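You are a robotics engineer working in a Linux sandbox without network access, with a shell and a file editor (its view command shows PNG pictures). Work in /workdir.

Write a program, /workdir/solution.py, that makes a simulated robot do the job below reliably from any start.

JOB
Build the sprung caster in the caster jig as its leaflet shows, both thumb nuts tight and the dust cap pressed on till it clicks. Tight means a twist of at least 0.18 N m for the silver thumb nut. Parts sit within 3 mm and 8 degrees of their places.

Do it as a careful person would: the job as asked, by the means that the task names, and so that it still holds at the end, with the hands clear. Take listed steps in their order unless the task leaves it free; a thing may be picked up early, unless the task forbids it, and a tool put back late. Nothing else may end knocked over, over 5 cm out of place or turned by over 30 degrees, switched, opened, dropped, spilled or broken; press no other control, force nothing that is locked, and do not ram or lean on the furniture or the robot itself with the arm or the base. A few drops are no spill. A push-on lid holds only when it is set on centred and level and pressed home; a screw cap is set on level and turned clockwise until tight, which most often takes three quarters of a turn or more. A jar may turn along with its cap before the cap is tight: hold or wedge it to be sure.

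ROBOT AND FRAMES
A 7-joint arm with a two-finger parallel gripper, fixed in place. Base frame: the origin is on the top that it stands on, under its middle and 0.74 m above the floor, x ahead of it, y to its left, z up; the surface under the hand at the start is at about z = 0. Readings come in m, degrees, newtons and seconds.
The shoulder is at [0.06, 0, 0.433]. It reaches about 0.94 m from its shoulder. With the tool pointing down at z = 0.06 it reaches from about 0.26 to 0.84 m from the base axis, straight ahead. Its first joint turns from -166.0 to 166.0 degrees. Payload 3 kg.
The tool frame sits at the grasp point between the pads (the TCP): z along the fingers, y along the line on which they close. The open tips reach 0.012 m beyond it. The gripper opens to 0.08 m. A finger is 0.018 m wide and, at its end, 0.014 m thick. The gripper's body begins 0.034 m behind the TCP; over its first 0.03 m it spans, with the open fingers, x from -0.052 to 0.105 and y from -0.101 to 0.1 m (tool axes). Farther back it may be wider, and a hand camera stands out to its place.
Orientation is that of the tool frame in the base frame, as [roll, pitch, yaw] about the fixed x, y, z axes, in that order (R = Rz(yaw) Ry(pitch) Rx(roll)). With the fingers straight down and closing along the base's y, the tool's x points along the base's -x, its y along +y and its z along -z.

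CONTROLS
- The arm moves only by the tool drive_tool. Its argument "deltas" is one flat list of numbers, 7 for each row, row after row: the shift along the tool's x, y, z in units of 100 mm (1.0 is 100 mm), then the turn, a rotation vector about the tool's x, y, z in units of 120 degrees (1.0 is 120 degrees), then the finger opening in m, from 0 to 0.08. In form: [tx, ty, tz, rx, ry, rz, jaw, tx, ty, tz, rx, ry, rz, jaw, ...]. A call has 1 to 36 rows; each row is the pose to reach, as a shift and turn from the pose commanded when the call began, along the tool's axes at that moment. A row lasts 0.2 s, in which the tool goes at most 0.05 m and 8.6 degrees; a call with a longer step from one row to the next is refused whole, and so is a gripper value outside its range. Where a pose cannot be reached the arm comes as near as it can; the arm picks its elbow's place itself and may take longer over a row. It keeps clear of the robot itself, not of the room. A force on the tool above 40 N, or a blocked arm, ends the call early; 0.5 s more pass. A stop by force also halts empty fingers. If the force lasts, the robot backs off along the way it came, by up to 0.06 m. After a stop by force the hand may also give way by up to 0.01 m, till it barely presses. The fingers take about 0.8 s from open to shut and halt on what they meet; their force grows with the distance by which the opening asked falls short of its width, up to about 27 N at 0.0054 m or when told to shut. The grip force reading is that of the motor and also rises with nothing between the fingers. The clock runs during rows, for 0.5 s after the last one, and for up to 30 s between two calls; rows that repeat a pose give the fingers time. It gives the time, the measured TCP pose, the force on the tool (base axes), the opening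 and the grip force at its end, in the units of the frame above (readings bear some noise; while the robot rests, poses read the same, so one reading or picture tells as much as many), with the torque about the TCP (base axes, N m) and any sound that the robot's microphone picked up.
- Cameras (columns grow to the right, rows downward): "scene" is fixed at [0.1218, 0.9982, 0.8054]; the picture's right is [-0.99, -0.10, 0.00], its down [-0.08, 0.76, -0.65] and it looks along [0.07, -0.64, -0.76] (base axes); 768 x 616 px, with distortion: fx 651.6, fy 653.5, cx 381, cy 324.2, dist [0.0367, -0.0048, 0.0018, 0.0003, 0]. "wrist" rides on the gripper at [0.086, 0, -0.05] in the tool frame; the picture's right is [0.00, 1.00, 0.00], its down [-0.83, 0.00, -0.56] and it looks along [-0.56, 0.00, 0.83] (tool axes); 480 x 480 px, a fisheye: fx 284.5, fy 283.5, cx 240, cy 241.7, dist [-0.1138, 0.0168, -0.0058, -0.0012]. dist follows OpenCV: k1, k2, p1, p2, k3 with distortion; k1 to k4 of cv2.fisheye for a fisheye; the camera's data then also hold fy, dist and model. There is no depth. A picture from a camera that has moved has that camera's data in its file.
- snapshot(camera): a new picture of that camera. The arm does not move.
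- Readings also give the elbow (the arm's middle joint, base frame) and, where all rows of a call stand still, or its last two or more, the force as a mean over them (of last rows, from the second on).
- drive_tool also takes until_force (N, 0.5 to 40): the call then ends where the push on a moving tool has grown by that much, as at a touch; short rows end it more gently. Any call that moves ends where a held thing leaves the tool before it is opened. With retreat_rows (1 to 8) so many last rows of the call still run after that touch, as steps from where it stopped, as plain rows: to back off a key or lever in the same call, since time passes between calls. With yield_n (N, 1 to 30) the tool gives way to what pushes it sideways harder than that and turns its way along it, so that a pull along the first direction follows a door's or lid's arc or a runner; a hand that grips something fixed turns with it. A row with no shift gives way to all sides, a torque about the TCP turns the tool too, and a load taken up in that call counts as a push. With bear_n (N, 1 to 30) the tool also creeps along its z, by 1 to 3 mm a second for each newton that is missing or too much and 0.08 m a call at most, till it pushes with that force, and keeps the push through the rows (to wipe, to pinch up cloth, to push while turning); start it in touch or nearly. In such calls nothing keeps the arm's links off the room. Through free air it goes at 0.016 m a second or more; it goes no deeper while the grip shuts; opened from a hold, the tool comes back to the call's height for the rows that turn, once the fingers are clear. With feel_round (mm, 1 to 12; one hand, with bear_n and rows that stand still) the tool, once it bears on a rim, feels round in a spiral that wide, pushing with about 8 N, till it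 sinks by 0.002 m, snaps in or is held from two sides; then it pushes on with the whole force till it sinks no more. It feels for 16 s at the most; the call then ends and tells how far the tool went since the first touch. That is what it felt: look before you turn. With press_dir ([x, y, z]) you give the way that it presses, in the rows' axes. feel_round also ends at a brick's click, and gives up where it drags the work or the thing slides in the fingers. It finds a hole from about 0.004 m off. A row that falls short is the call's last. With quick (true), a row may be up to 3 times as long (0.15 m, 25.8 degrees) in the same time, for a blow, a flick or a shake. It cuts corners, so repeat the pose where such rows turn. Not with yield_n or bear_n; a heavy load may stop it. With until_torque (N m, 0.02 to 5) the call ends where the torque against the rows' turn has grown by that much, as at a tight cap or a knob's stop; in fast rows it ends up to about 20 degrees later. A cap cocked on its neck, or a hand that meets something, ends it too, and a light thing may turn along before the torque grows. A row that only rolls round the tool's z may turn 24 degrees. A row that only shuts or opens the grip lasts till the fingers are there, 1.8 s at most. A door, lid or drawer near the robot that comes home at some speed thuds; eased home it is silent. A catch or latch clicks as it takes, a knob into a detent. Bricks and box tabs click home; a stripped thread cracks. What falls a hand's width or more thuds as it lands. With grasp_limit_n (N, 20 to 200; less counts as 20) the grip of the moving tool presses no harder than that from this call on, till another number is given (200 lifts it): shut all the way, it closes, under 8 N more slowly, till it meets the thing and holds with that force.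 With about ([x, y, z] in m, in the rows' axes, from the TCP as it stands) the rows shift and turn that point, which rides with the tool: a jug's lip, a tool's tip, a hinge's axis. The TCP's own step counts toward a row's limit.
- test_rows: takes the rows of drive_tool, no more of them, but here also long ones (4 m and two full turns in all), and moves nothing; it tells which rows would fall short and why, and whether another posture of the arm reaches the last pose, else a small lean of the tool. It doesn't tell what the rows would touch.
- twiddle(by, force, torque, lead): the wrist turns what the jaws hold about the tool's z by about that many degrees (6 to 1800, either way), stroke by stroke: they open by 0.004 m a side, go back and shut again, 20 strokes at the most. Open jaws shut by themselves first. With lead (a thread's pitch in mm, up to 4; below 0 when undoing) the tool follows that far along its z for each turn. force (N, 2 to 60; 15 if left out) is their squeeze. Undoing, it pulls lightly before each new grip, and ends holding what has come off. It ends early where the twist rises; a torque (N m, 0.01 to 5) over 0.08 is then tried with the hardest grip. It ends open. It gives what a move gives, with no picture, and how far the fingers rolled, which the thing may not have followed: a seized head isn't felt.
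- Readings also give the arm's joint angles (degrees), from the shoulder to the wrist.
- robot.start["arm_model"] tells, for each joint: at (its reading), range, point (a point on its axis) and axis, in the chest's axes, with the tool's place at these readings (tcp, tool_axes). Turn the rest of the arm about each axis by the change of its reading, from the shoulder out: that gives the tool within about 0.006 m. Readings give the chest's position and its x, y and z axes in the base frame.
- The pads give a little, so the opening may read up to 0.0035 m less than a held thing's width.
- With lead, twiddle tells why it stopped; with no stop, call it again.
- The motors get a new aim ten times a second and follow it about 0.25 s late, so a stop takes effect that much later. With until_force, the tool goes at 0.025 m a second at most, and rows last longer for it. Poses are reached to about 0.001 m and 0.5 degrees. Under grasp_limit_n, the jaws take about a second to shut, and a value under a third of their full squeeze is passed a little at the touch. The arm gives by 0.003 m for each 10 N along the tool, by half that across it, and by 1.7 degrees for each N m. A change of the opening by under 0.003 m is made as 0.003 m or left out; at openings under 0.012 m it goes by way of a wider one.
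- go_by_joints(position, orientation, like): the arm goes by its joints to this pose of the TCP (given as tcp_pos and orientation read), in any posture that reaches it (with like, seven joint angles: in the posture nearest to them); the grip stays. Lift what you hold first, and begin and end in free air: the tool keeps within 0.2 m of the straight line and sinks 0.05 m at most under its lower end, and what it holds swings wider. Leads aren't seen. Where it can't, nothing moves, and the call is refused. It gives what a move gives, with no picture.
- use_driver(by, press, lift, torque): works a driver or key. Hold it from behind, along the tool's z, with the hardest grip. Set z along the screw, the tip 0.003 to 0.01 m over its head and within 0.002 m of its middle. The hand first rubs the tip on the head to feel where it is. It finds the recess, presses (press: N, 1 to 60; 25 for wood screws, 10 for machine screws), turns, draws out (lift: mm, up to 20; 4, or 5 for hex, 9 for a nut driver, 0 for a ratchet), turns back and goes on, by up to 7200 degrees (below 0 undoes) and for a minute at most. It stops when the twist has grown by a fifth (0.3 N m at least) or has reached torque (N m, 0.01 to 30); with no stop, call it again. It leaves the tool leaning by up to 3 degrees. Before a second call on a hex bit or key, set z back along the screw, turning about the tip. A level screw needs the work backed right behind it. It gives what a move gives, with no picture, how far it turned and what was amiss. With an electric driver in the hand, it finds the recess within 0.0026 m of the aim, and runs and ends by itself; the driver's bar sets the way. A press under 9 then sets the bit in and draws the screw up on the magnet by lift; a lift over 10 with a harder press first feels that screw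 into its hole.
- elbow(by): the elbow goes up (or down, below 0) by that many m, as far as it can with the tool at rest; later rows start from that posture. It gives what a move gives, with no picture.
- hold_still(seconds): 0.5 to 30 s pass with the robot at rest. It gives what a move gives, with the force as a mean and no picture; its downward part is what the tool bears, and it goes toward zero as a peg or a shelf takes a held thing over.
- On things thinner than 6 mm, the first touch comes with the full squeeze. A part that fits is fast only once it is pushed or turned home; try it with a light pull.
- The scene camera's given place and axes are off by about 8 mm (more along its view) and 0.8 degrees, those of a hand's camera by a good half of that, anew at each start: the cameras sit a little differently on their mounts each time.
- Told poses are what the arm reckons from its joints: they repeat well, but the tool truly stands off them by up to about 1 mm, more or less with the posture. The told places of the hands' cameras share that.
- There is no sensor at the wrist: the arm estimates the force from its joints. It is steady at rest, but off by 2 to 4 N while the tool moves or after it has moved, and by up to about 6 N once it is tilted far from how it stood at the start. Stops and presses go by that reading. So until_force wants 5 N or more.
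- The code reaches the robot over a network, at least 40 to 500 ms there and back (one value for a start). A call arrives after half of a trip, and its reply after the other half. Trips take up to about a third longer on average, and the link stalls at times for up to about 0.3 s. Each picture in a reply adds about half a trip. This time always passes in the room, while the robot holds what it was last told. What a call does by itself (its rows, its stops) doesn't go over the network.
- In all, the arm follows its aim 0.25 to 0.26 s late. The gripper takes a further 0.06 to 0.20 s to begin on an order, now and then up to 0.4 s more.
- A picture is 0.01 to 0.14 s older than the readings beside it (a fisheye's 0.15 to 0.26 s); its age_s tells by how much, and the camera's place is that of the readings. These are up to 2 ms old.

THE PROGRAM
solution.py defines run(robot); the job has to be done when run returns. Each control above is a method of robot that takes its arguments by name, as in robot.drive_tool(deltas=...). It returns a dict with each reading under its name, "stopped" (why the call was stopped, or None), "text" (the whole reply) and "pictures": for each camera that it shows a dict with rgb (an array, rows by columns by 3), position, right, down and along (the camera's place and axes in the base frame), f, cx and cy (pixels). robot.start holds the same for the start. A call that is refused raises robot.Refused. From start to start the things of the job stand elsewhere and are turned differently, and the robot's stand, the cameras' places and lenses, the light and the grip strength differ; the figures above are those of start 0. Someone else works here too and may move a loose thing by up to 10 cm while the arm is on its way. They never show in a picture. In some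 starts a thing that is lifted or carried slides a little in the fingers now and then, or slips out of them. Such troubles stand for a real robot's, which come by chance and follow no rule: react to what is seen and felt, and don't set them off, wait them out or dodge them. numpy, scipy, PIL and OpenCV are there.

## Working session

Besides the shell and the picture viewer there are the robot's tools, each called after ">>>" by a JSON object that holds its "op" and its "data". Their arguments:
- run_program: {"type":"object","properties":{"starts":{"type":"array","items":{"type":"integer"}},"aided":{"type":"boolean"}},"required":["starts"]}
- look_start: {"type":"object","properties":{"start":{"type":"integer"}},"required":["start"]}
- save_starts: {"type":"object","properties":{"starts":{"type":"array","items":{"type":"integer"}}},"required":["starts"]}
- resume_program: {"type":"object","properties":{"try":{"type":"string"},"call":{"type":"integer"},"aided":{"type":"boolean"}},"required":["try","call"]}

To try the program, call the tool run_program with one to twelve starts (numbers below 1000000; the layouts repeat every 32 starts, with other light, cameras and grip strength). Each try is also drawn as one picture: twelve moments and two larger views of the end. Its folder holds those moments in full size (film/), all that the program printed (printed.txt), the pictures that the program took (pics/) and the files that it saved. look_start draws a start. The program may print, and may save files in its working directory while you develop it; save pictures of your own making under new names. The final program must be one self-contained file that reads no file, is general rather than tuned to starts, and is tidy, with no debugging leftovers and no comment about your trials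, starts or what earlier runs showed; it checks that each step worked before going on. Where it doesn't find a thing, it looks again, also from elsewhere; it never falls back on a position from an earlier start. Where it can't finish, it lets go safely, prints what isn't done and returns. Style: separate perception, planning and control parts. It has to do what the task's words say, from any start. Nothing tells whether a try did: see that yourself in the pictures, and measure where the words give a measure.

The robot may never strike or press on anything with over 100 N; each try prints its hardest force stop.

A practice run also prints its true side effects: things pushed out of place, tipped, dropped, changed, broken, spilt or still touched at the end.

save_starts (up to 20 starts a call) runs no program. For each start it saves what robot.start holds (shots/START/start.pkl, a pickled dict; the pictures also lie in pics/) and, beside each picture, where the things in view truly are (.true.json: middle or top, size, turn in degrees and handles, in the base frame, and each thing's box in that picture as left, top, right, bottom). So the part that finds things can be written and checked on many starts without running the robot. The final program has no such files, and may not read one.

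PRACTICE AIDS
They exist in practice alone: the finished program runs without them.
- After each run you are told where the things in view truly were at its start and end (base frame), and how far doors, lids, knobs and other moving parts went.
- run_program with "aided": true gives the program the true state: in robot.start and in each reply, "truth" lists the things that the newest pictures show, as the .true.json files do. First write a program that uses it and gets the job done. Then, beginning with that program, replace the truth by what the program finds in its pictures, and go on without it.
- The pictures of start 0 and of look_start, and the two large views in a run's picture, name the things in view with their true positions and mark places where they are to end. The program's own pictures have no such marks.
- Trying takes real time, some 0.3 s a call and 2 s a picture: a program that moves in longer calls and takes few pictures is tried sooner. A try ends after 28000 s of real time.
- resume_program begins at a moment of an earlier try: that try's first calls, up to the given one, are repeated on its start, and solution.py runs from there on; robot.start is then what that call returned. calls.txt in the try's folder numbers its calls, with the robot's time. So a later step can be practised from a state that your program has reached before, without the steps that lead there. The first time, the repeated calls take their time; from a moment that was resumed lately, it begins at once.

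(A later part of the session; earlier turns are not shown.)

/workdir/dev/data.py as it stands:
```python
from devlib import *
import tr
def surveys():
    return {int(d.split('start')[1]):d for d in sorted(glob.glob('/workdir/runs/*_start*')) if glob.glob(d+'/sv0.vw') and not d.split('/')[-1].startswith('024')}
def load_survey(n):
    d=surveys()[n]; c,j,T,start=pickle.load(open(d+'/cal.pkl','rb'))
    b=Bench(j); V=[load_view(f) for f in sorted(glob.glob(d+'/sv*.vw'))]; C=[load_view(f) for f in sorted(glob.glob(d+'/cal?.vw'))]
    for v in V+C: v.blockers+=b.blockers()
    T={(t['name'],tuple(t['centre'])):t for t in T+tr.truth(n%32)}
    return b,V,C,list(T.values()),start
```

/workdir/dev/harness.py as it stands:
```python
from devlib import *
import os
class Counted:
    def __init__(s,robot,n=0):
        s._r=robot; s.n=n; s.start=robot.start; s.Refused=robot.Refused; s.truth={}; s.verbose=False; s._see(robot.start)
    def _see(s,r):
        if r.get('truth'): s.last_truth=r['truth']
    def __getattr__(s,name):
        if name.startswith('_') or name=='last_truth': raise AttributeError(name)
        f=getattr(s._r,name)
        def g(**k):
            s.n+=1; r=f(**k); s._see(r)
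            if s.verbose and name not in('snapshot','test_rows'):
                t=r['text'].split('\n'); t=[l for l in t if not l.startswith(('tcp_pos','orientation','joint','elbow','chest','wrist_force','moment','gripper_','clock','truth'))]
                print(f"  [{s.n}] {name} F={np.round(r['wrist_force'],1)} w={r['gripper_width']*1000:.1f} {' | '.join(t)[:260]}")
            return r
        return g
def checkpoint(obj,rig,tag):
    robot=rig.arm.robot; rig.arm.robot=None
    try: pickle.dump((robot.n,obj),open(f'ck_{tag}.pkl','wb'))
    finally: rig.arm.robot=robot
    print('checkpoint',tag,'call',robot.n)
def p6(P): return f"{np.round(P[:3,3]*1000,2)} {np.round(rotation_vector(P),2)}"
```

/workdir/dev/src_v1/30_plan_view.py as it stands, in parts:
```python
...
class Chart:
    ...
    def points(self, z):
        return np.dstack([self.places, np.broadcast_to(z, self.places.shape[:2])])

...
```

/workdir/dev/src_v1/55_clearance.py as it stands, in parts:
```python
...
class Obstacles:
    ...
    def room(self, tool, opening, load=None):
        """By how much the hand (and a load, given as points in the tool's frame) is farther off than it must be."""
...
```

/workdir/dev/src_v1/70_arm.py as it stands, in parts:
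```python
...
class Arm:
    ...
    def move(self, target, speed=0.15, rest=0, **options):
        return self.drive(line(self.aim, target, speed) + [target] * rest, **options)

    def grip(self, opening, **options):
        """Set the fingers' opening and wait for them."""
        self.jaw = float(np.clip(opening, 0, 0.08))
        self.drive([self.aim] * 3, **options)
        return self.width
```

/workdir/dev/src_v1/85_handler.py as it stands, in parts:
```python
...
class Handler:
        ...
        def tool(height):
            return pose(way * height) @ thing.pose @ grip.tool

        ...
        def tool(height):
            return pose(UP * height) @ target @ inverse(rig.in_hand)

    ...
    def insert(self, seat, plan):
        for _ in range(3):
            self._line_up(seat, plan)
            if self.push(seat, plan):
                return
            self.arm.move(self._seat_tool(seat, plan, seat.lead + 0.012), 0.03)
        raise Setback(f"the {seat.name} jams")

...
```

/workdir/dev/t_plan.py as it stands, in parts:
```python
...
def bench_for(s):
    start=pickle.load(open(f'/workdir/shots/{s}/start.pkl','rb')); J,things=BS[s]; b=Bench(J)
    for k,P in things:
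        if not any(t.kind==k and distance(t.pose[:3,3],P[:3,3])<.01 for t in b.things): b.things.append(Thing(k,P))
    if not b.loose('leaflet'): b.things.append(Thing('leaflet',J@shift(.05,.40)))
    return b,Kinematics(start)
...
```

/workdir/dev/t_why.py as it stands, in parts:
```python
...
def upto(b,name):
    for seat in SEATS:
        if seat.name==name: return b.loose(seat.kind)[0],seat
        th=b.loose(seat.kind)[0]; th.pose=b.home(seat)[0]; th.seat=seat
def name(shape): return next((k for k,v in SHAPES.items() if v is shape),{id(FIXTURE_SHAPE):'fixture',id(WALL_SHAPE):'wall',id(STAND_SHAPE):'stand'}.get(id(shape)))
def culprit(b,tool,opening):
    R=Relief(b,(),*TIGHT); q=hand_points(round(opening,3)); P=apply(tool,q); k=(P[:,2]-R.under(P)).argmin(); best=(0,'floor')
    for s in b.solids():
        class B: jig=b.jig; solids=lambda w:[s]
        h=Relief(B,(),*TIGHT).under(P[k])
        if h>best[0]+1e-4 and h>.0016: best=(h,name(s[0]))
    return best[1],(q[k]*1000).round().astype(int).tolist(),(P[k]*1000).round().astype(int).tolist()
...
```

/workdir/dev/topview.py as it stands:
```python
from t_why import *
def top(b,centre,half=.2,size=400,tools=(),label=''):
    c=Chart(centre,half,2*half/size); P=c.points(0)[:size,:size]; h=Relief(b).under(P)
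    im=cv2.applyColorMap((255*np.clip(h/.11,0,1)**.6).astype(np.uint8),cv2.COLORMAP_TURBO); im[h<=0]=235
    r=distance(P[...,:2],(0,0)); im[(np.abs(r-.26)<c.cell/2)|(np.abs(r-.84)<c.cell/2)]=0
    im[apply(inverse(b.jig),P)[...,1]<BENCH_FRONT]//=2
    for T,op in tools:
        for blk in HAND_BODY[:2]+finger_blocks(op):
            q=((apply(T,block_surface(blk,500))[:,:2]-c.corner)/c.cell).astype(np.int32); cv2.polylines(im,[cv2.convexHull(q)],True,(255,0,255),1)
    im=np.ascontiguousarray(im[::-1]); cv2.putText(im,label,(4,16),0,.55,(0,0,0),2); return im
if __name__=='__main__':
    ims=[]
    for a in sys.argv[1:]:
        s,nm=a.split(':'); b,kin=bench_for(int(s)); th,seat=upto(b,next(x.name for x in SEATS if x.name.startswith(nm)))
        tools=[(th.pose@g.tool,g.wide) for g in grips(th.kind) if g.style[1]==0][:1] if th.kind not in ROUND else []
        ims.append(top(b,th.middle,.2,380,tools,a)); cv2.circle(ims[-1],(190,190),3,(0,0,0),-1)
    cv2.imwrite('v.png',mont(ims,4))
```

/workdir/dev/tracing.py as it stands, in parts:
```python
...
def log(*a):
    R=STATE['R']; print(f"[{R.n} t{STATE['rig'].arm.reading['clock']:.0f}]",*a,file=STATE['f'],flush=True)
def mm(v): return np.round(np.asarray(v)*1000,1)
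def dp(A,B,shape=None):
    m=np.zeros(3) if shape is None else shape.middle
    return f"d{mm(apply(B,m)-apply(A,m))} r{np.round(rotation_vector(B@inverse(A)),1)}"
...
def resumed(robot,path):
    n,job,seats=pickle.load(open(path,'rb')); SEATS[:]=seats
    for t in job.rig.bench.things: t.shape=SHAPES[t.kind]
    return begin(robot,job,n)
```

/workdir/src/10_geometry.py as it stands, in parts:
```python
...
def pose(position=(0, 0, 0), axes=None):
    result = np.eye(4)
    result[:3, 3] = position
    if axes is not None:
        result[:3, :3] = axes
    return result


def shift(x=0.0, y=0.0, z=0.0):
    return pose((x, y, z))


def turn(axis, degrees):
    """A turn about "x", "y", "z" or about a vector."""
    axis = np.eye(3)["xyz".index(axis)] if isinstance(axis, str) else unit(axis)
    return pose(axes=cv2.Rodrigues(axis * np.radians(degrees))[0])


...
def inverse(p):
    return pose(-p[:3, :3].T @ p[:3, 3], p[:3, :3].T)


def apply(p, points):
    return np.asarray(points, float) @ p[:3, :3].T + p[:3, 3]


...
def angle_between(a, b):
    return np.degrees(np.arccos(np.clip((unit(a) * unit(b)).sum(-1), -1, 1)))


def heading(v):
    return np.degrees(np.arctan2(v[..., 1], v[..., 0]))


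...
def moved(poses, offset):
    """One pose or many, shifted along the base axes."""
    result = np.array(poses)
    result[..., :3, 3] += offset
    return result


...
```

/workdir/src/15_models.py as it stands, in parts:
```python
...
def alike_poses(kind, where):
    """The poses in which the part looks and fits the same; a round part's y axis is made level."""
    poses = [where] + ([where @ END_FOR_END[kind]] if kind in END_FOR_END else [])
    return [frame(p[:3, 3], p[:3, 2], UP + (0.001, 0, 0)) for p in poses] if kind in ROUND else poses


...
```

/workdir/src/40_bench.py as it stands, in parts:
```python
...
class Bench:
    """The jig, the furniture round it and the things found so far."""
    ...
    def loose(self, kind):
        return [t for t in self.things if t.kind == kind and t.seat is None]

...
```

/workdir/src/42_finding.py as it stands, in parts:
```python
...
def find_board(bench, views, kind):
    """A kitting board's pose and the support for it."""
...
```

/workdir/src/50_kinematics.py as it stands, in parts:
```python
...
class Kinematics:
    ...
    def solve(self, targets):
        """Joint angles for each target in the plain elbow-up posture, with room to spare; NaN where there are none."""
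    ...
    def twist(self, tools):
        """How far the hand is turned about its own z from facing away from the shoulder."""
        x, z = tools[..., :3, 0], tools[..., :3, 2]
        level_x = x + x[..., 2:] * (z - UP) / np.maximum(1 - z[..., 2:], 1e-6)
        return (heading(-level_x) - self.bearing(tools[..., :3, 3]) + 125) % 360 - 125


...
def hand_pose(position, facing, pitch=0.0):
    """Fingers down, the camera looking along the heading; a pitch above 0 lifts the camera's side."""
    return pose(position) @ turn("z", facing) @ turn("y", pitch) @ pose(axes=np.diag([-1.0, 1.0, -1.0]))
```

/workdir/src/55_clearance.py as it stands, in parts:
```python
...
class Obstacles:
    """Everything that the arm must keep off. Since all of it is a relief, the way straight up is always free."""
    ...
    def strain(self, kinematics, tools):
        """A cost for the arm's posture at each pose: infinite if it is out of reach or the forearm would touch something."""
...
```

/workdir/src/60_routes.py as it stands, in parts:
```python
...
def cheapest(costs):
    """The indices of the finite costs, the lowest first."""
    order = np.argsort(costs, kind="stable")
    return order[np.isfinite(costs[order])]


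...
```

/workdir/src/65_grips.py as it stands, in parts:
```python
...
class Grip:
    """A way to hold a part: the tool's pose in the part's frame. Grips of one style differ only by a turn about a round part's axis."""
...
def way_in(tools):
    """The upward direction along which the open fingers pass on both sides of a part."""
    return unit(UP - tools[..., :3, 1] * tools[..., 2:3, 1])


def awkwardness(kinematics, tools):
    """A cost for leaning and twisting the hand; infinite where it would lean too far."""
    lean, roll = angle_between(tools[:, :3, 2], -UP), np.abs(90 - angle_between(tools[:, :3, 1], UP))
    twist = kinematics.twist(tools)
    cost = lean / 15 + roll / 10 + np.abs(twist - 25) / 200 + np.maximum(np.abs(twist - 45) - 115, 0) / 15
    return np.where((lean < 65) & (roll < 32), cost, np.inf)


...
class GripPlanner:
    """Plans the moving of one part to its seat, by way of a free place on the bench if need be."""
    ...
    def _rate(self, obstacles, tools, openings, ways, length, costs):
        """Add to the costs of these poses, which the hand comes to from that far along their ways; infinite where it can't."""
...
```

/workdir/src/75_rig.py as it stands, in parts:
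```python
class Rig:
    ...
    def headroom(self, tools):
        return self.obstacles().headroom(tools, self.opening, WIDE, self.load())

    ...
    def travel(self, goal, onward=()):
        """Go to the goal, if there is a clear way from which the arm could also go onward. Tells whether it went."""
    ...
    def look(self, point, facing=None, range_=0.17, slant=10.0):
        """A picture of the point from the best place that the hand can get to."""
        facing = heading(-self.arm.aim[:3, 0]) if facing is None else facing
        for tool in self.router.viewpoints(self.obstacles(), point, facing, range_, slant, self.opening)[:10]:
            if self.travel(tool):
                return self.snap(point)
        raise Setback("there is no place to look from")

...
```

View /workdir/runs/035_start49/film.png

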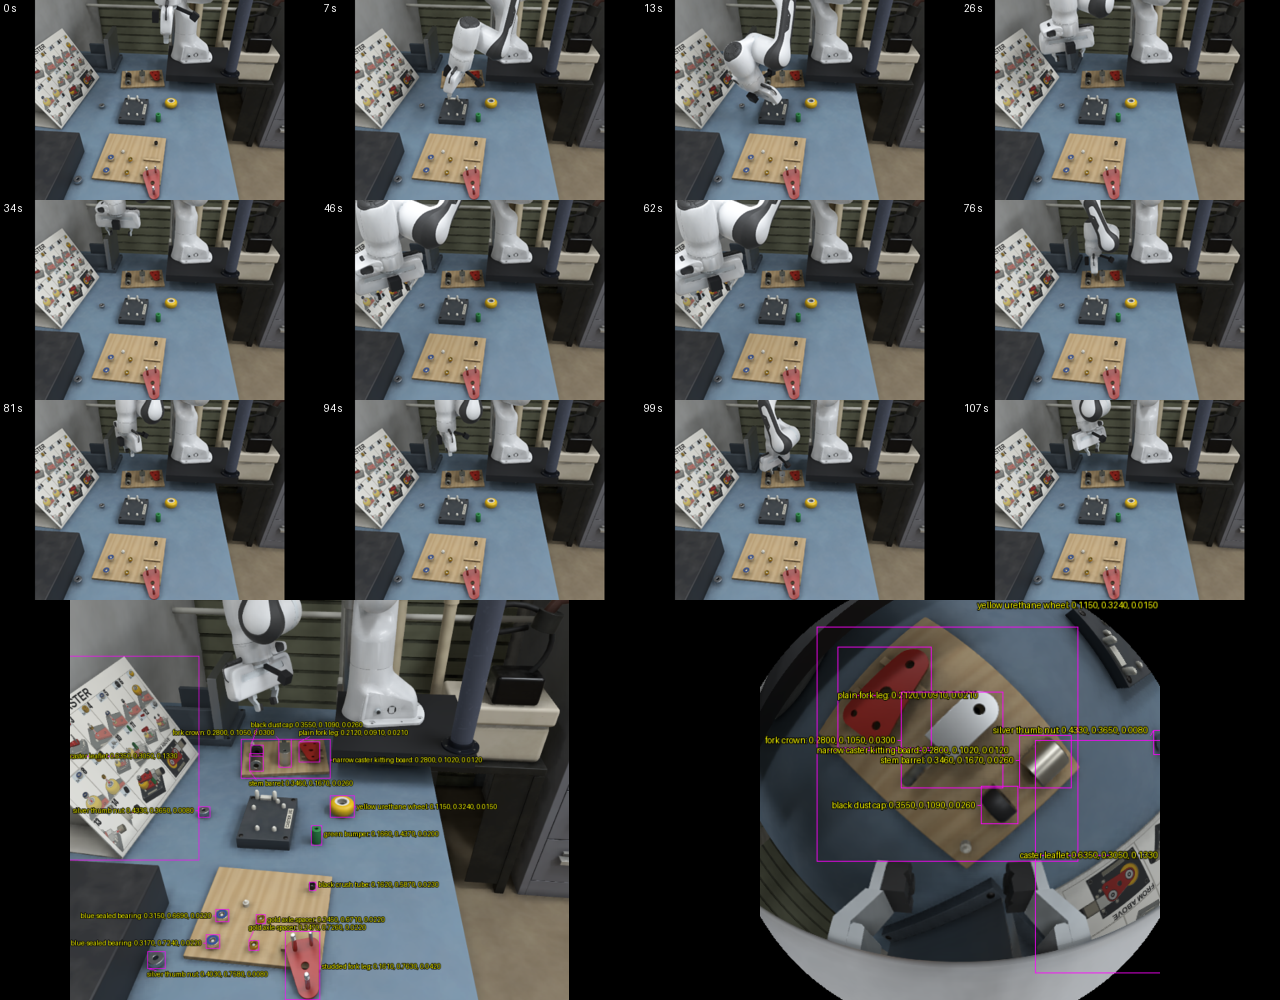

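```bash
cd /workdir/dev; python topview.py 11:plain 17:plain 18:plain 21:plain 23:plain 24:plain 27:plain 30:plain; cat ../runs/035_start49/calls.txt | sed -n 44,80p | cut -c1-200
```

```text
44 66.0 s drive_tool
45 66.0 s snapshot
46 66.9 s test_rows
47 70.3 s drive_tool
48 71.9 s drive_tool
49 74.3 s drive_tool
50 75.8 s drive_tool
51 77.0 s drive_tool
52 78.6 s drive_tool
53 78.9 s test_rows
54 80.7 s drive_tool
55 80.8 s snapshot
56 81.7 s test_rows
57 83.5 s drive_tool
58 85.2 s drive_tool
59 87.4 s drive_tool
60 88.8 s drive_tool
61 90.2 s drive_tool
62 91.8 s drive_tool
63 92.0 s test_rows
64 93.8 s drive_tool
65 93.9 s snapshot
66 94.8 s test_rows
67 97.5 s drive_tool
68 99.1 s drive_tool
69 101.1 s drive_tool
70 102.5 s drive_tool
71 103.8 s drive_tool
72 105.4 s drive_tool
73 105.6 s test_rows
74 107.2 s drive_tool
75 107.3 s snapshot
```

View /workdir/dev/v.png

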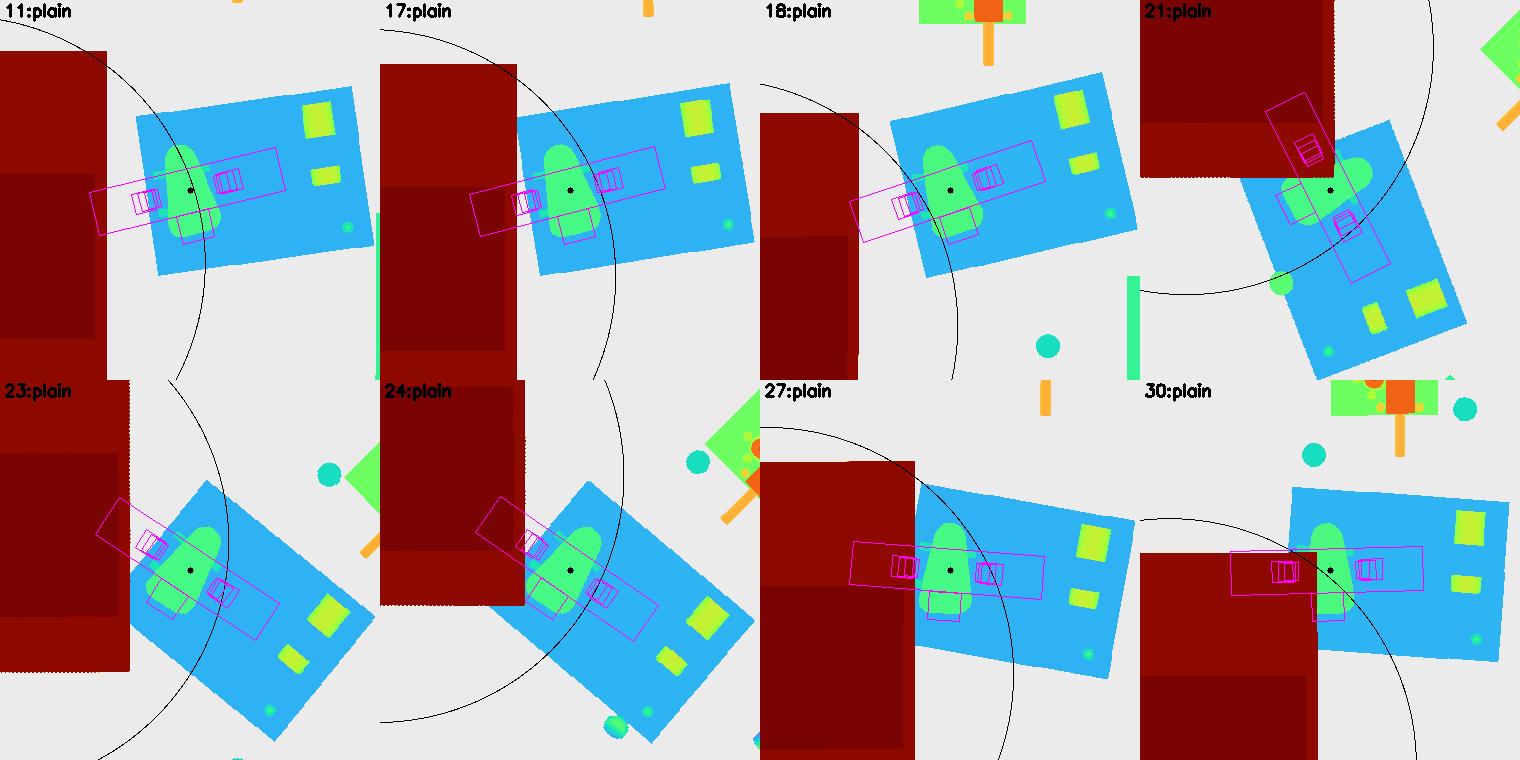

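```bash
cd /workdir; cat > solution.py <<'EOF'
import sys; sys.path.insert(0,'/workdir/dev')
from tracing import *
def run(robot):
    job=resumed(robot,'/workdir/runs/035_start49/ck00.pkl'); rig=job.rig; arm=rig.arm; kin=arm.kinematics
    try:
        b=rig.bench.loose('narrow board')[0]
        def refit(tag):
            v=rig.look(apply(b.pose,[0,.02,.01]),range_=.22)
            P,s=find_board(rig.bench,[v],'narrow board'); log(tag,'board',dp(b.pose,P),'local',mm((inverse(b.pose)@P)[:3,3]),round(s,2)); d=P@inverse(b.pose)
            for t in rig.bench.things:
                if t is b or (t.holder and t.holder[0]==b.kind): t.pose=d@t.pose
        refit('before')
        for D in((.02,.03,0),(0,.03,0),(-.02,-.06,0)):
            arm.jaw=.024
            T=np.array([b.pose@hand_pose((.062,.09,.024),f) for f in range(0,360,15)]); O=Obstacles(rig.bench); D=b.pose[:3,:3]@D
            c=awkwardness(kin,T)+O.strain(kin,T)+np.where(O.headroom(T,.024,TIGHT)>0,0,np.inf)+np.where(O.headroom(moved(T,D+UP*.02),.024,TIGHT)>0,0,5)
            if not np.isfinite(c.min()): log('none'); break
            t=T[c.argmin()]; log('contact',c.min(),mm(t[:3,3]),c.argmin()*15)
            rig.travel(moved(t,UP*.04),[t]); arm.move(t,.025,rest=2,until_force=8); log('width',arm.grip(0),arm.force)
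            a=arm.tool.copy()
            for k in range(1,4):
                r=arm.move(moved(t,D*k/3),.01,rest=2,until_force=20); log('dragged',r,dp(a,arm.tool),arm.force,arm.reading['moment'])
                if r: break
            arm.grip(.024); arm.move(moved(arm.aim,UP*.04),.04); refit('after')
    except Exception: log(traceback.format_exc())
EOF
(cd dev; timeout 500 python t_plan.py > plan.txt 2>&1 &) 
```

```text
(no output)
```

>>> {"op": "resume_program", "data": {"try": "035_start49", "call": 42}}

```text
start 49: the program ran to its end; ended at 75 s after 15 calls; force stops 0; side effects: none; picture: runs/036_start49/film.png
truly, at the start (base frame, m): studded fork leg middle [0.161, 0.763, 0.042], turned -81.0 degrees; plain fork leg middle [0.212, 0.091, 0.021], turned -81.0 degrees; gold axle spacer middle [0.247, 0.726, 0.022], turned -92.0 degrees; blue-sealed bearing middle [0.317, 0.724, 0.022], turned -92.0 degrees; gold axle spacer middle [0.245, 0.671, 0.022], turned -92.0 degrees; blue-sealed bearing middle [0.315, 0.669, 0.022], turned -92.0 degrees; black crush tube middle [0.162, 0.587, 0.023], turned -92.0 degrees; yellow urethane wheel middle [0.115, 0.324, 0.015], turned 154.0 degrees; green bumper middle [0.166, 0.437, 0.02], turned 161.0 degrees; fork crown middle [0.279, 0.105, 0.03], turned 121.0 degrees; stem barrel middle [0.346, 0.167, 0.026], turned -96.0 degrees; silver thumb nut middle [0.403, 0.758, 0.008], turned 102.0 degrees; silver thumb nut middle [0.433, 0.365, 0.008], turned -60.0 degrees; black dust cap middle [0.355, 0.109, 0.026], turned 105.0 degrees
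truly, at the end (base frame, m): studded fork leg middle [0.161, 0.763, 0.042], turned -81.0 degrees; plain fork leg middle [0.239, 0.076, 0.021], turned -80.0 degrees; gold axle spacer middle [0.247, 0.726, 0.022], turned -92.0 degrees; blue-sealed bearing middle [0.317, 0.724, 0.022], turned -92.0 degrees; gold axle spacer middle [0.245, 0.671, 0.022], turned -92.0 degrees; blue-sealed bearing middle [0.315, 0.669, 0.022], turned -92.0 degrees; black crush tube middle [0.162, 0.587, 0.023], turned -92.0 degrees; yellow urethane wheel middle [0.115, 0.324, 0.015], turned 154.0 degrees; green bumper middle [0.166, 0.437, 0.02], turned 161.0 degrees; fork crown middle [0.307, 0.09, 0.03], turned 121.0 degrees; stem barrel middle [0.372, 0.153, 0.026], turned -170.0 degrees; silver thumb nut middle [0.403, 0.758, 0.008], turned 102.0 degrees; silver thumb nut middle [0.433, 0.365, 0.008], turned -60.0 degrees; black dust cap middle [0.382, 0.095, 0.026], turned 31.0 degrees; narrow caster kitting board middle [0.308, 0.087, 0.012], turned -80.0 degrees; caster leaflet middle [0.635, 0.305, 0.133], turned -96.0 degrees
```

```bash
cd /workdir; W=300 dev/lg 036_start49 '.' 40; sleep 120; cat dev/plan.txt
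```

```text
[45 t51] before board d[0.3 -0.3 -0.] r[-0. 0. 0.1] local [0.3 0.2 -0.] 0.58
[45 t51] contact 5.129368610265449 [377.6 54. 24.] 90
[49 t60] width 0.0111 [-0.3 2.3 0.5]
[50 t63] dragged None d[11. -5.4 -0.4] r[-0. 0.1 0.] [-1.3 -0.2 0.9] [0.13, 0.22, -0.05]
[51 t66] dragged None d[22.7 -10.3 -0.3] r[0. 0. -0.] [-0.3 -0.6 1.1] [-0.04, -0.03, -0.04]
[52 t68] drive force@9 F[-2.4 -3.2 0.3] w11.1 {'until_force': 20}  
[52 t68] dragged force@9 
[57 t75] after board d[27.3 -14.3 0.] r[0. 0. 0.4] local [18.3 24.8 0.] 0.68
[57 t75] none
0 studded leg:p0d0 c3.6; plain leg:p-10d6 c4.6; axle nut:**NONE0** at [0.24  0.28  0.008] 5s
1 wheel:p-30d5 c3.4; plain leg:p-10d6 c4.0; axle nut:park(p20d7,t0)p0d5 c0.6; pivot nut:**NONE0** at [ 0.209 -0.137  0.012] 4s
2 axle nut:park(p-10d5,t0)p0d5 c0.6 5s
3 axle nut:**NONE0** at [0.845 0.291 0.008]; pivot nut:park(p60d7,t10)p0d5 c0.6; dust cap:p100d3 c3.8 4s
4 pivot nut:**NONE0** at [0.435 0.029 0.008] 3s
5 crown:park(p-10d5,t0)p0d5 c0.6; axle nut:park(p30d7,t0)p0d5 c0.6; pivot nut:park(p20d9,t0)p0d5 c0.6; dust cap:park(p-110d3,t90)p-90d3 c0.7 4s
6 studded leg:p0d01stud c4.7; pivot nut:park(p-10d5,t0)p0d5 c0.6 4s
7 studded leg:p-10d8 c3.8 5s
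8 studded leg:p20d01stud c6.2; crown:park(p-20d5,t0)p0d5 c0.7; plain leg:p-30d10.6 c3.3; dust cap:**NONE0** at [0.859 0.277 0.026] 5s
9 pivot nut:**NONE0** at [ 0.025 -0.309  0.008]; barrel:park(endwaysp90d3,t90)p80d3 c1.8; dust cap:**NONE0** at [ 0.183 -0.392  0.026] 5s
10 axle nut:park(p-10d5,t0)p0d5 c0.6; pivot nut:park(p-10d5,t0)p0d5 c0.6 7s
11 studded leg:p0d01stud c4.8; plain leg:**NONE0** at [0.244 0.078 0.021] 5s
12 dust cap:park(p-110d3,t90)p-90d3 c0.6 4s
13 pivot nut:park(p10d5,t0)p0d5 c0.6 5s
14 studded leg:p0d01stud c4.9; upper bearing:park(p-10d10,t0)p0d10 c0.9 4s
15 upper bearing:park(p-10d10,t0)p0d10 c0.9; pivot nut:park(p-10d5,t0)p0d5 c0.6 6s
16 upper bearing:park(p-20d10,t0)p0d10 c0.9; plain leg:p40d8 c6.0; pivot nut:**NONE0** at [0.474 0.026 0.008] 4s
17 studded leg:p-10d0 c4.6; crown:park(p30d5,t0)p0d5 c0.6; plain leg:**NONE0** at [0.212 0.092 0.021]; axle nut:**NONE0** at [0.403 0.758 0.008] 4s
18 studded leg:p0d0 c5.1; bumper:park(p70d9,t10)p0d6 c0.9; plain leg:**NONE0** at [0.252 0.144 0.021] 5s
19 bumper:**NONE0** at [0.409 0.754 0.02 ] 4s
20 studded leg:p0d01stud c6.0; dust cap:park(endwaysp-90d3,t90)p90d3 c1.1 4s
21 crown:park(p40d5,t0)p0d5 c0.6; plain leg:**NONE0** at [ 0.152 -0.149  0.021]; barrel:p-50d6 c4.4 4s
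22 dust cap:**NONE0** at [0.86  0.277 0.026] 3s
23 studded leg:p0d0 c4.1; upper bearing:park(p-20d10,t0)p0d10 c0.9; plain leg:**NONE0** at [ 0.22  -0.029  0.021] 4s
24 plain leg:**NONE0** at [ 0.204 -0.099  0.021]; axle nut:**NONE0** at [0.338 0.014 0.008]; pivot nut:**NONE0** at [ 0.253 -0.263  0.012] 4s
25 studded leg:p0d01stud c5.6; axle nut:park(p-10d5,t0)p0d5 c0.6 5s
26 crown:park(p-10d5,t0)p0d5 c0.6; bumper:park(p70d6,t10)p0d6 c0.9; axle nut:park(p40d9,t0)p0d5 c0.6; dust cap:**NONE0** at [ 0.819 -0.384  0.026] 7s
27 crown:park(p0d0,t0)p0d5 c0.6; plain leg:**NONE0** at [0.194 0.11  0.021] 5s
28 studded leg:p-30d01stud c9.1 3s
29 studded leg:p0d01stud c5.1; axle nut:park(p-30d5,t0)p0d5 c0.6; pivot nut:park(p-10d5,t0)p0d5 c0.6 7s
30 crown:park(p40d5,t0)p0d5 c0.6; plain leg:**NONE0** at [0.17  0.207 0.021]; axle nut:park(p10d5,t0)p0d5 c0.6 4s
31 upper bearing:park(p-20d10,t0)p0d10 c0.9; axle nut:park(p-20d7,t0)p0d5 c0.6; dust cap:park(endwaysp-90d3,t90)p90d3 c1.1 4s
```

```bash
cd /workdir/dev; python topview.py 3:axle 17:axle 19:bumper 9:pivot 1:pivot 24:pivot 9:dust 26:dust; cat t_why.py | head -30
```

```text
from t_plan import *
def upto(b,name):
    for seat in SEATS:
        if seat.name==name: return b.loose(seat.kind)[0],seat
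        th=b.loose(seat.kind)[0]; th.pose=b.home(seat)[0]; th.seat=seat
def name(shape): return next((k for k,v in SHAPES.items() if v is shape),{id(FIXTURE_SHAPE):'fixture',id(WALL_SHAPE):'wall',id(STAND_SHAPE):'stand'}.get(id(shape)))
def culprit(b,tool,opening):
    R=Relief(b,(),*TIGHT); q=hand_points(round(opening,3)); P=apply(tool,q); k=(P[:,2]-R.under(P)).argmin(); best=(0,'floor')
    for s in b.solids():
        class B: jig=b.jig; solids=lambda w:[s]
        h=Relief(B,(),*TIGHT).under(P[k])
        if h>best[0]+1e-4 and h>.0016: best=(h,name(s[0]))
    return best[1],(q[k]*1000).round().astype(int).tolist(),(P[k]*1000).round().astype(int).tolist()
if __name__=='__main__':
  for a in sys.argv[1:]:
    s,nm=a.split(':'); b,kin=bench_for(int(s)); th,seat=upto(b,next(x.name for x in SEATS if x.name.startswith(nm)))
    O=Obstacles(b); opts=[(w,g) for w in alike_poses(th.kind,th.pose) for g in grips(th.kind)]
    T=np.array([w@g.tool for w,g in opts]); ok=np.isfinite(awkwardness(kin,T)); opts=[o for o,k in zip(opts,ok) if k]; T=T[ok]
    room=O.headroom(T,[g.wide for _,g in opts],TIGHT); ik=np.isfinite(kin.solve(T)[:,0]); ik2=np.isfinite(kin.solve(moved(T,way_in(T)*HOVER))[:,0]); st=np.isfinite(O.strain(kin,T))
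    print(f'{a}: at {th.middle.round(3)} jig{apply(inverse(b.jig),th.middle)[:2].round(3)} r{distance(th.middle[:2],kin.shoulder[:2]):.3f} n{len(T)} free{(room>-1e-4).sum()} ik{ik.sum()} both{(ik&(room>-1e-4)).sum()} +hover{(ik&ik2&(room>-1e-4)).sum()} +arm{(st&(room>-1e-4)).sum()}')
    seen=set()
    for k in sorted(np.flatnonzero(ik&ik2),key=lambda k:-room[k]):
        c=culprit(b,T[k],opts[k][1].wide)
        if c[0] in seen: continue
        seen.add(c[0]); print(f'    {sty(opts[k][1])} twist{kin.twist(T[k]):.0f} room{room[k]*1000:.1f} {c}')
        if len(seen)>1 or room[k]<-.01: break
```

View /workdir/dev/v.png

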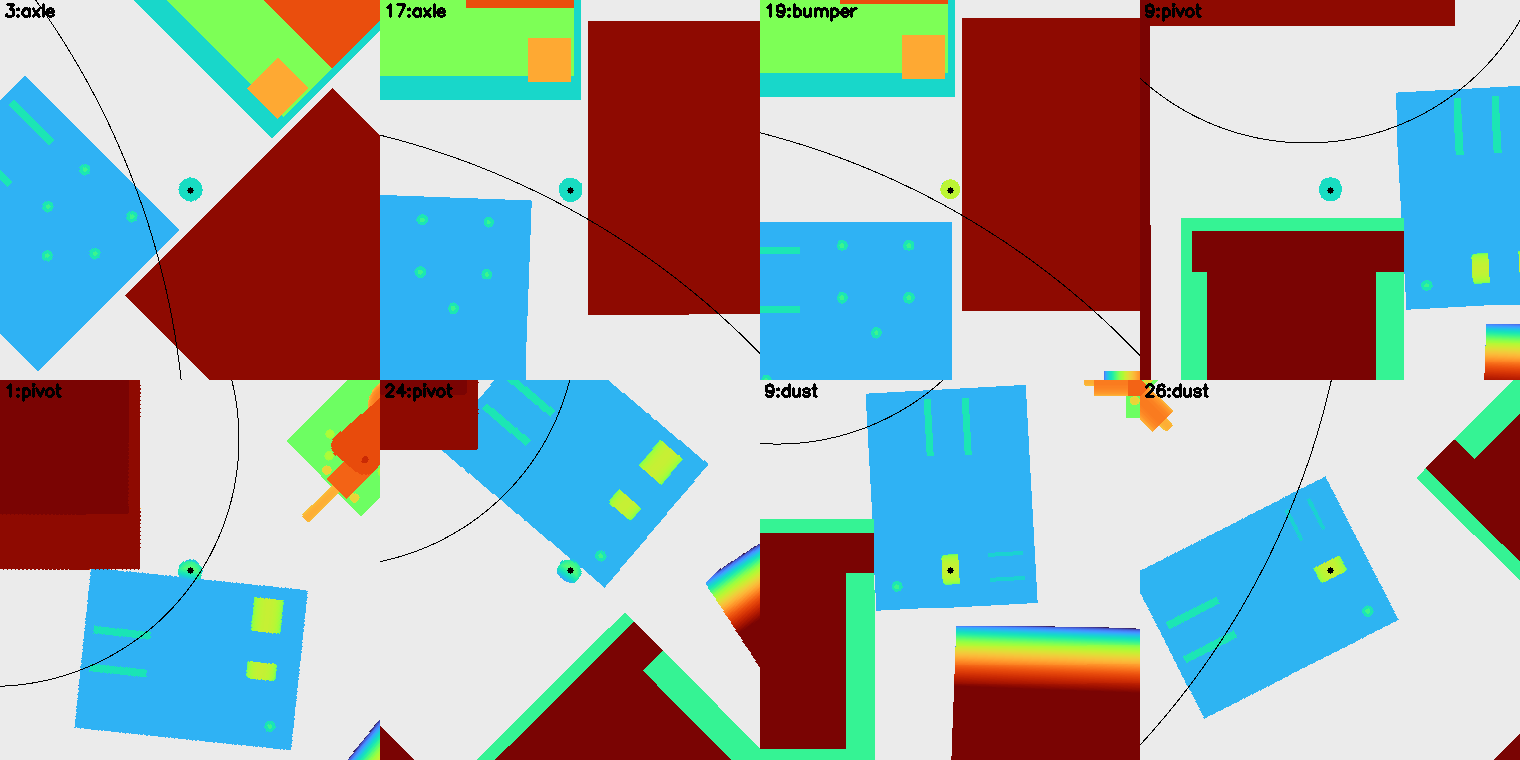

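```bash
cd /workdir/dev; cat > t_rough.py <<'EOF'
from t_why import *
def rough(kind):
    width,height,depths=ROUND_GRIPS[kind]; top=SHAPES[kind].points[:,2].max()/MM
    out=[]
    for h in {top-5,height}:
      for c in range(0,360,15):
        for p in range(-170,181,10):
          H=hand_pose((0,0,h*MM),c-90,p)
          for roll in(0,-10,10,-20,20):
            for x in(0,-6,6):
              for d in(7,11):
                out.append(Grip(H@turn('x',roll)@shift(x*MM,0,-d*MM),width,abs(roll)/5+abs(x)/6+(d>8),(h,p,roll,x,d)))
    return out
C={}
for a in sys.argv[1:]:
    s,nm=a.split(':'); b,kin=bench_for(int(s)); th,seat=upto(b,next(x.name for x in SEATS if x.name.startswith(nm)))
    if th.kind not in C: C[th.kind]=rough(th.kind)
    P=GripPlanner(kin,b,th,seat); t0=time.time()
    opts=[(w,g) for w in alike_poses(th.kind,th.pose) for g in C[th.kind]]
    T=np.array([w@g.tool for w,g in opts])
    for extra in(.012,.007):
        c=P._rate(Obstacles(b),T,[g.width+extra for _,g in opts],way_in(T),HOVER,np.array([g.cost for _,g in opts],float))
        k=cheapest(c); print(a,extra,len(k),[(round(c[i],1),opts[i][1].style,round(kin.twist(T[i]))) for i in k[:3]],f'{time.time()-t0:.0f}s',flush=True)
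        if len(k): break
EOF
python t_rough.py 3:axle 17:axle 19:bumper 9:pivot 1:pivot 24:pivot 0:axle 4:pivot 16:pivot 24:axle
```

```text
3:axle 0.012 0 [] 1s
3:axle 0.007 0 [] 2s
17:axle 0.012 0 [] 1s
17:axle 0.007 0 [] 1s
19:bumper 0.012 22 [(np.float64(7.2), (np.float64(14.3), 30, 10, -6, 7), 117), (np.float64(7.2), (8, 30, 10, -6, 7), 117), (np.float64(7.5), (np.float64(14.3), 20, 10, -6, 11), 116)] 2s
9:pivot 0.012 0 [] 1s
9:pivot 0.007 0 [] 1s
1:pivot 0.012 0 [] 0s
1:pivot 0.007 0 [] 1s
24:pivot 0.012 20 [(np.float64(5.3), (np.float64(3.0), 90, 0, 6, 7), 108), (np.float64(7.6), (np.float64(3.0), -50, 20, 6, 11), -54), (np.float64(7.6), (np.float64(3.0), 90, -10, 6, 7), 110)] 1s
0:axle 0.012 25 [(np.float64(4.2), (np.float64(3.0), 0, 0, 0, 11), 138), (np.float64(4.7), (np.float64(3.0), -10, 0, 0, 11), -42), (np.float64(4.9), (np.float64(3.0), 10, 0, 0, 11), 138)] 1s
4:pivot 0.012 3 [(np.float64(7.7), (np.float64(3.0), -170, 0, 6, 11), -95), (np.float64(8.7), (np.float64(3.0), -160, 0, 6, 11), -95), (np.float64(10.6), (np.float64(3.0), -150, 0, 6, 11), -109)] 1s
16:pivot 0.012 0 [] 1s
16:pivot 0.007 0 [] 1s
24:axle 0.012 7 [(np.float64(3.7), (np.float64(3.0), 0, 0, 6, 7), -3), (np.float64(4.7), (np.float64(3.0), 0, 0, 6, 11), -3), (np.float64(5.4), (np.float64(3.0), 0, 10, 0, 11), 27)] 1s
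```

```bash
cd /workdir/dev; cat > t_rough2.py <<'EOF'
from t_why import *
def rough(kind):
    width,height,depths=ROUND_GRIPS[kind]; top=SHAPES[kind].points[:,2].max()/MM
    out=[]
    for h in {top-5}:
      for c in range(0,360,10):
        for p in range(-175,181,5):
          H=hand_pose((0,0,h*MM),c-90,p)
          for roll in(0,-10,10,-20,20,-28,28):
            for x in(0,-6,6):
              for d in(7,11):
                out.append(Grip(H@turn('x',roll)@shift(x*MM,0,-d*MM),width,abs(roll)/5+abs(x)/6+(d>8),(c,p,roll,x,d)))
    return out
C={}
for a in sys.argv[1:]:
    s,nm=a.split(':'); b,kin=bench_for(int(s)); th,seat=upto(b,next(x.name for x in SEATS if x.name.startswith(nm)))
    if th.kind not in C: C[th.kind]=rough(th.kind)
    opts=C[th.kind]; T=alike_poses(th.kind,th.pose)[0]@np.array([g.tool for g in opts]); ok=np.flatnonzero(np.isfinite(awkwardness(kin,T)))
    op=opts[0].width+.008
    print(a,'tilt',angle_between(th.pose[:3,2],UP).round(),'jig',apply(inverse(b.jig),th.middle).round(3))
    for drop in (None,'board'):
        if drop: b.things=[t for t in b.things if t.kind not in KIT and (t is th or t.seat is not None or t.kind=='leaflet')]
        O=Obstacles(b,(th,)); room=O.headroom(T[ok],op,TIGHT); good=ok[room>-.03]; room=room[room>-.03]
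        ik=np.isfinite(kin.solve(T[good])[:,0]); good,room=good[ik],room[ik]; st=np.isfinite(O.strain(kin,T[good]))
        print('  ',drop,len(good),'free',(room>-1e-4).sum(),'+arm',(st&(room>-1e-4)).sum()); b2=Bench(b.jig); b2.things=[t for t in b.things if t is not th]
        for k in np.argsort(-room)[:3]: print('      ',opts[good[k]].style,f'twist {kin.twist(T[good[k]]):.0f} room {room[k]*1000:.1f} arm {st[k]}',culprit(b2,T[good[k]],op))
EOF
python t_rough2.py 3:axle 17:axle 9:pivot 1:pivot
```

```text
3:axle tilt 0.0 jig [-0.361  0.114  0.008]
   None 259 free 0 +arm 0
       (220, 35, 20, 6, 11) twist 116 room -3.9 arm True ('wide board', [-23, 101, -34], [749, 234, 8])
       (240, 35, 10, -6, 11) twist 132 room -4.5 arm True ('floor', [-9, 31, 12], [822, 269, -3])
       (240, 40, 10, -6, 11) twist 133 room -5.2 arm True ('wide board', [-53, 17, -36], [769, 306, 6])
   board 279 free 1 +arm 1
       (240, 50, 10, 6, 11) twist 134 room 1.4 arm True ('floor', [-53, 17, -36], [778, 301, 3])
       (250, 50, 0, 0, 11) twist 139 room -0.9 arm True ('floor', [-53, -17, -36], [785, 331, 1])
       (230, 45, 20, 6, 11) twist 128 room -1.0 arm True ('floor', [-9, 31, 12], [831, 265, 1])
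17:axle tilt 0.0 jig [-0.365  0.125  0.008]
   None 137 free 0 +arm 0
       (260, 40, 20, 6, 11) twist 112 room -1.5 arm True ('floor', [-9, 31, 12], [403, 729, 0])
       (260, 35, 20, 6, 11) twist 111 room -1.9 arm True ('fixture', [73, 16, -59], [426, 714, 106])
       (260, 35, 20, 6, 7) twist 111 room -5.0 arm True ('fixture', [73, 16, -59], [428, 715, 102])
   board 152 free 0 +arm 0
       (260, 45, 20, 6, 11) twist 113 room -1.0 arm True ('floor', [-9, 31, 12], [404, 729, 1])
       (260, 40, 20, 6, 11) twist 112 room -1.5 arm True ('floor', [-9, 31, 12], [403, 729, 0])
       (280, 45, 10, 0, 11) twist 128 room -1.6 arm True ('floor', [-9, 31, 12], [406, 728, 0])
9:pivot tilt 0.0 jig [0.419 0.132 0.008]
   None 120 free 0 +arm 0
       (10, -5, 20, 6, 11) twist 15 room -3.3 arm True ('floor', [9, 31, 12], [51, -290, -2])
       (340, -5, -20, 6, 11) twist -12 room -3.3 arm True ('floor', [9, -31, 12], [3, -286, -2])
       (350, -5, -20, 6, 11) twist -2 room -3.3 arm True ('floor', [9, -31, 12], [-1, -290, -2])
   board 123 free 0 +arm 0
       (10, -5, 20, 6, 11) twist 15 room -3.3 arm True ('floor', [9, 31, 12], [51, -290, -2])
       (340, -5, -20, 6, 11) twist -12 room -3.3 arm True ('floor', [9, -31, 12], [3, -286, -2])
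       (350, -5, -20, 6, 11) twist -2 room -3.3 arm True ('floor', [9, -31, 12], [-1, -290, -2])
1:pivot tilt 54.0 jig [ 0.243 -0.031  0.012]
   None 2443 free 15 +arm 15
       (110, 25, -28, -6, 11) twist 141 room 2.5 arm True ('narrow board', [9, 16, 12], [193, -145, 14])
       (290, -25, 28, 6, 11) twist -39 room 2.5 arm True ('narrow board', [-9, -16, 12], [193, -145, 14])
       (290, -20, 28, 6, 11) twist -36 room 2.0 arm True ('narrow board', [-9, -16, 12], [193, -145, 13])
   board 4103 free 325 +arm 325
       (300, -15, 28, 6, 11) twist -26 room 9.5 arm True ('floor', [-9, -31, 12], [180, -152, 11])
       (290, -15, 20, 6, 11) twist -36 room 9.4 arm True ('floor', [-9, 31, 12], [239, -136, 11])
       (300, -20, 28, 6, 11) twist -29 room 9.4 arm True ('floor', [-9, 31, 12], [239, -132, 11])
```

```bash
cd /workdir/dev; cat > /tmp/a.py <<'EOF'
from t_why import *
b,kin=bench_for(9); th,seat=upto(b,'pivot nut'); O=Obstacles(b,(th,)); b2=Bench(b.jig); b2.things=[t for t in b.things if t is not th]
print(th.middle, heading(b.jig[:3,0]))
for f in (90,80,100,-90):
  for p in (-30,-20,-10,0,10,20,30,40):
    T=hand_pose(th.middle+[0,0,.003],f,p)@shift(z=-.008)
    print(f,p,round(kin.twist(T)),O.headroom(T,.035,TIGHT).round(4),np.degrees(kin.solve(T)[0]).round(),culprit(b2,T,.035))
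EOF
PYTHONPATH=. python /tmp/a.py
```

```text
Traceback (most recent call last):
  File "/tmp/a.py", line 1, in <module>
    from t_why import *
  File "/workdir/dev/t_why.py", line 1, in <module>
    from t_plan import *
  File "/workdir/dev/t_plan.py", line 1, in <module>
    from data import *
  File "/workdir/dev/data.py", line 1, in <module>
    from devlib import *
  File "/workdir/dev/devlib.py", line 1, in <module>
    from lib import *
  File "/workdir/dev/lib.py", line 4, in <module>
    exec(compile(open(_f).read(),_f,'exec'))
    ~~~~^^^^^^^^^^^^^^^^^^^^^^^^^^^^^^^^^^^^
  File "/workdir/src/10_geometry.py", line 4, in <module>
    import cv2
ModuleNotFoundError: No module named 'cv2'
```

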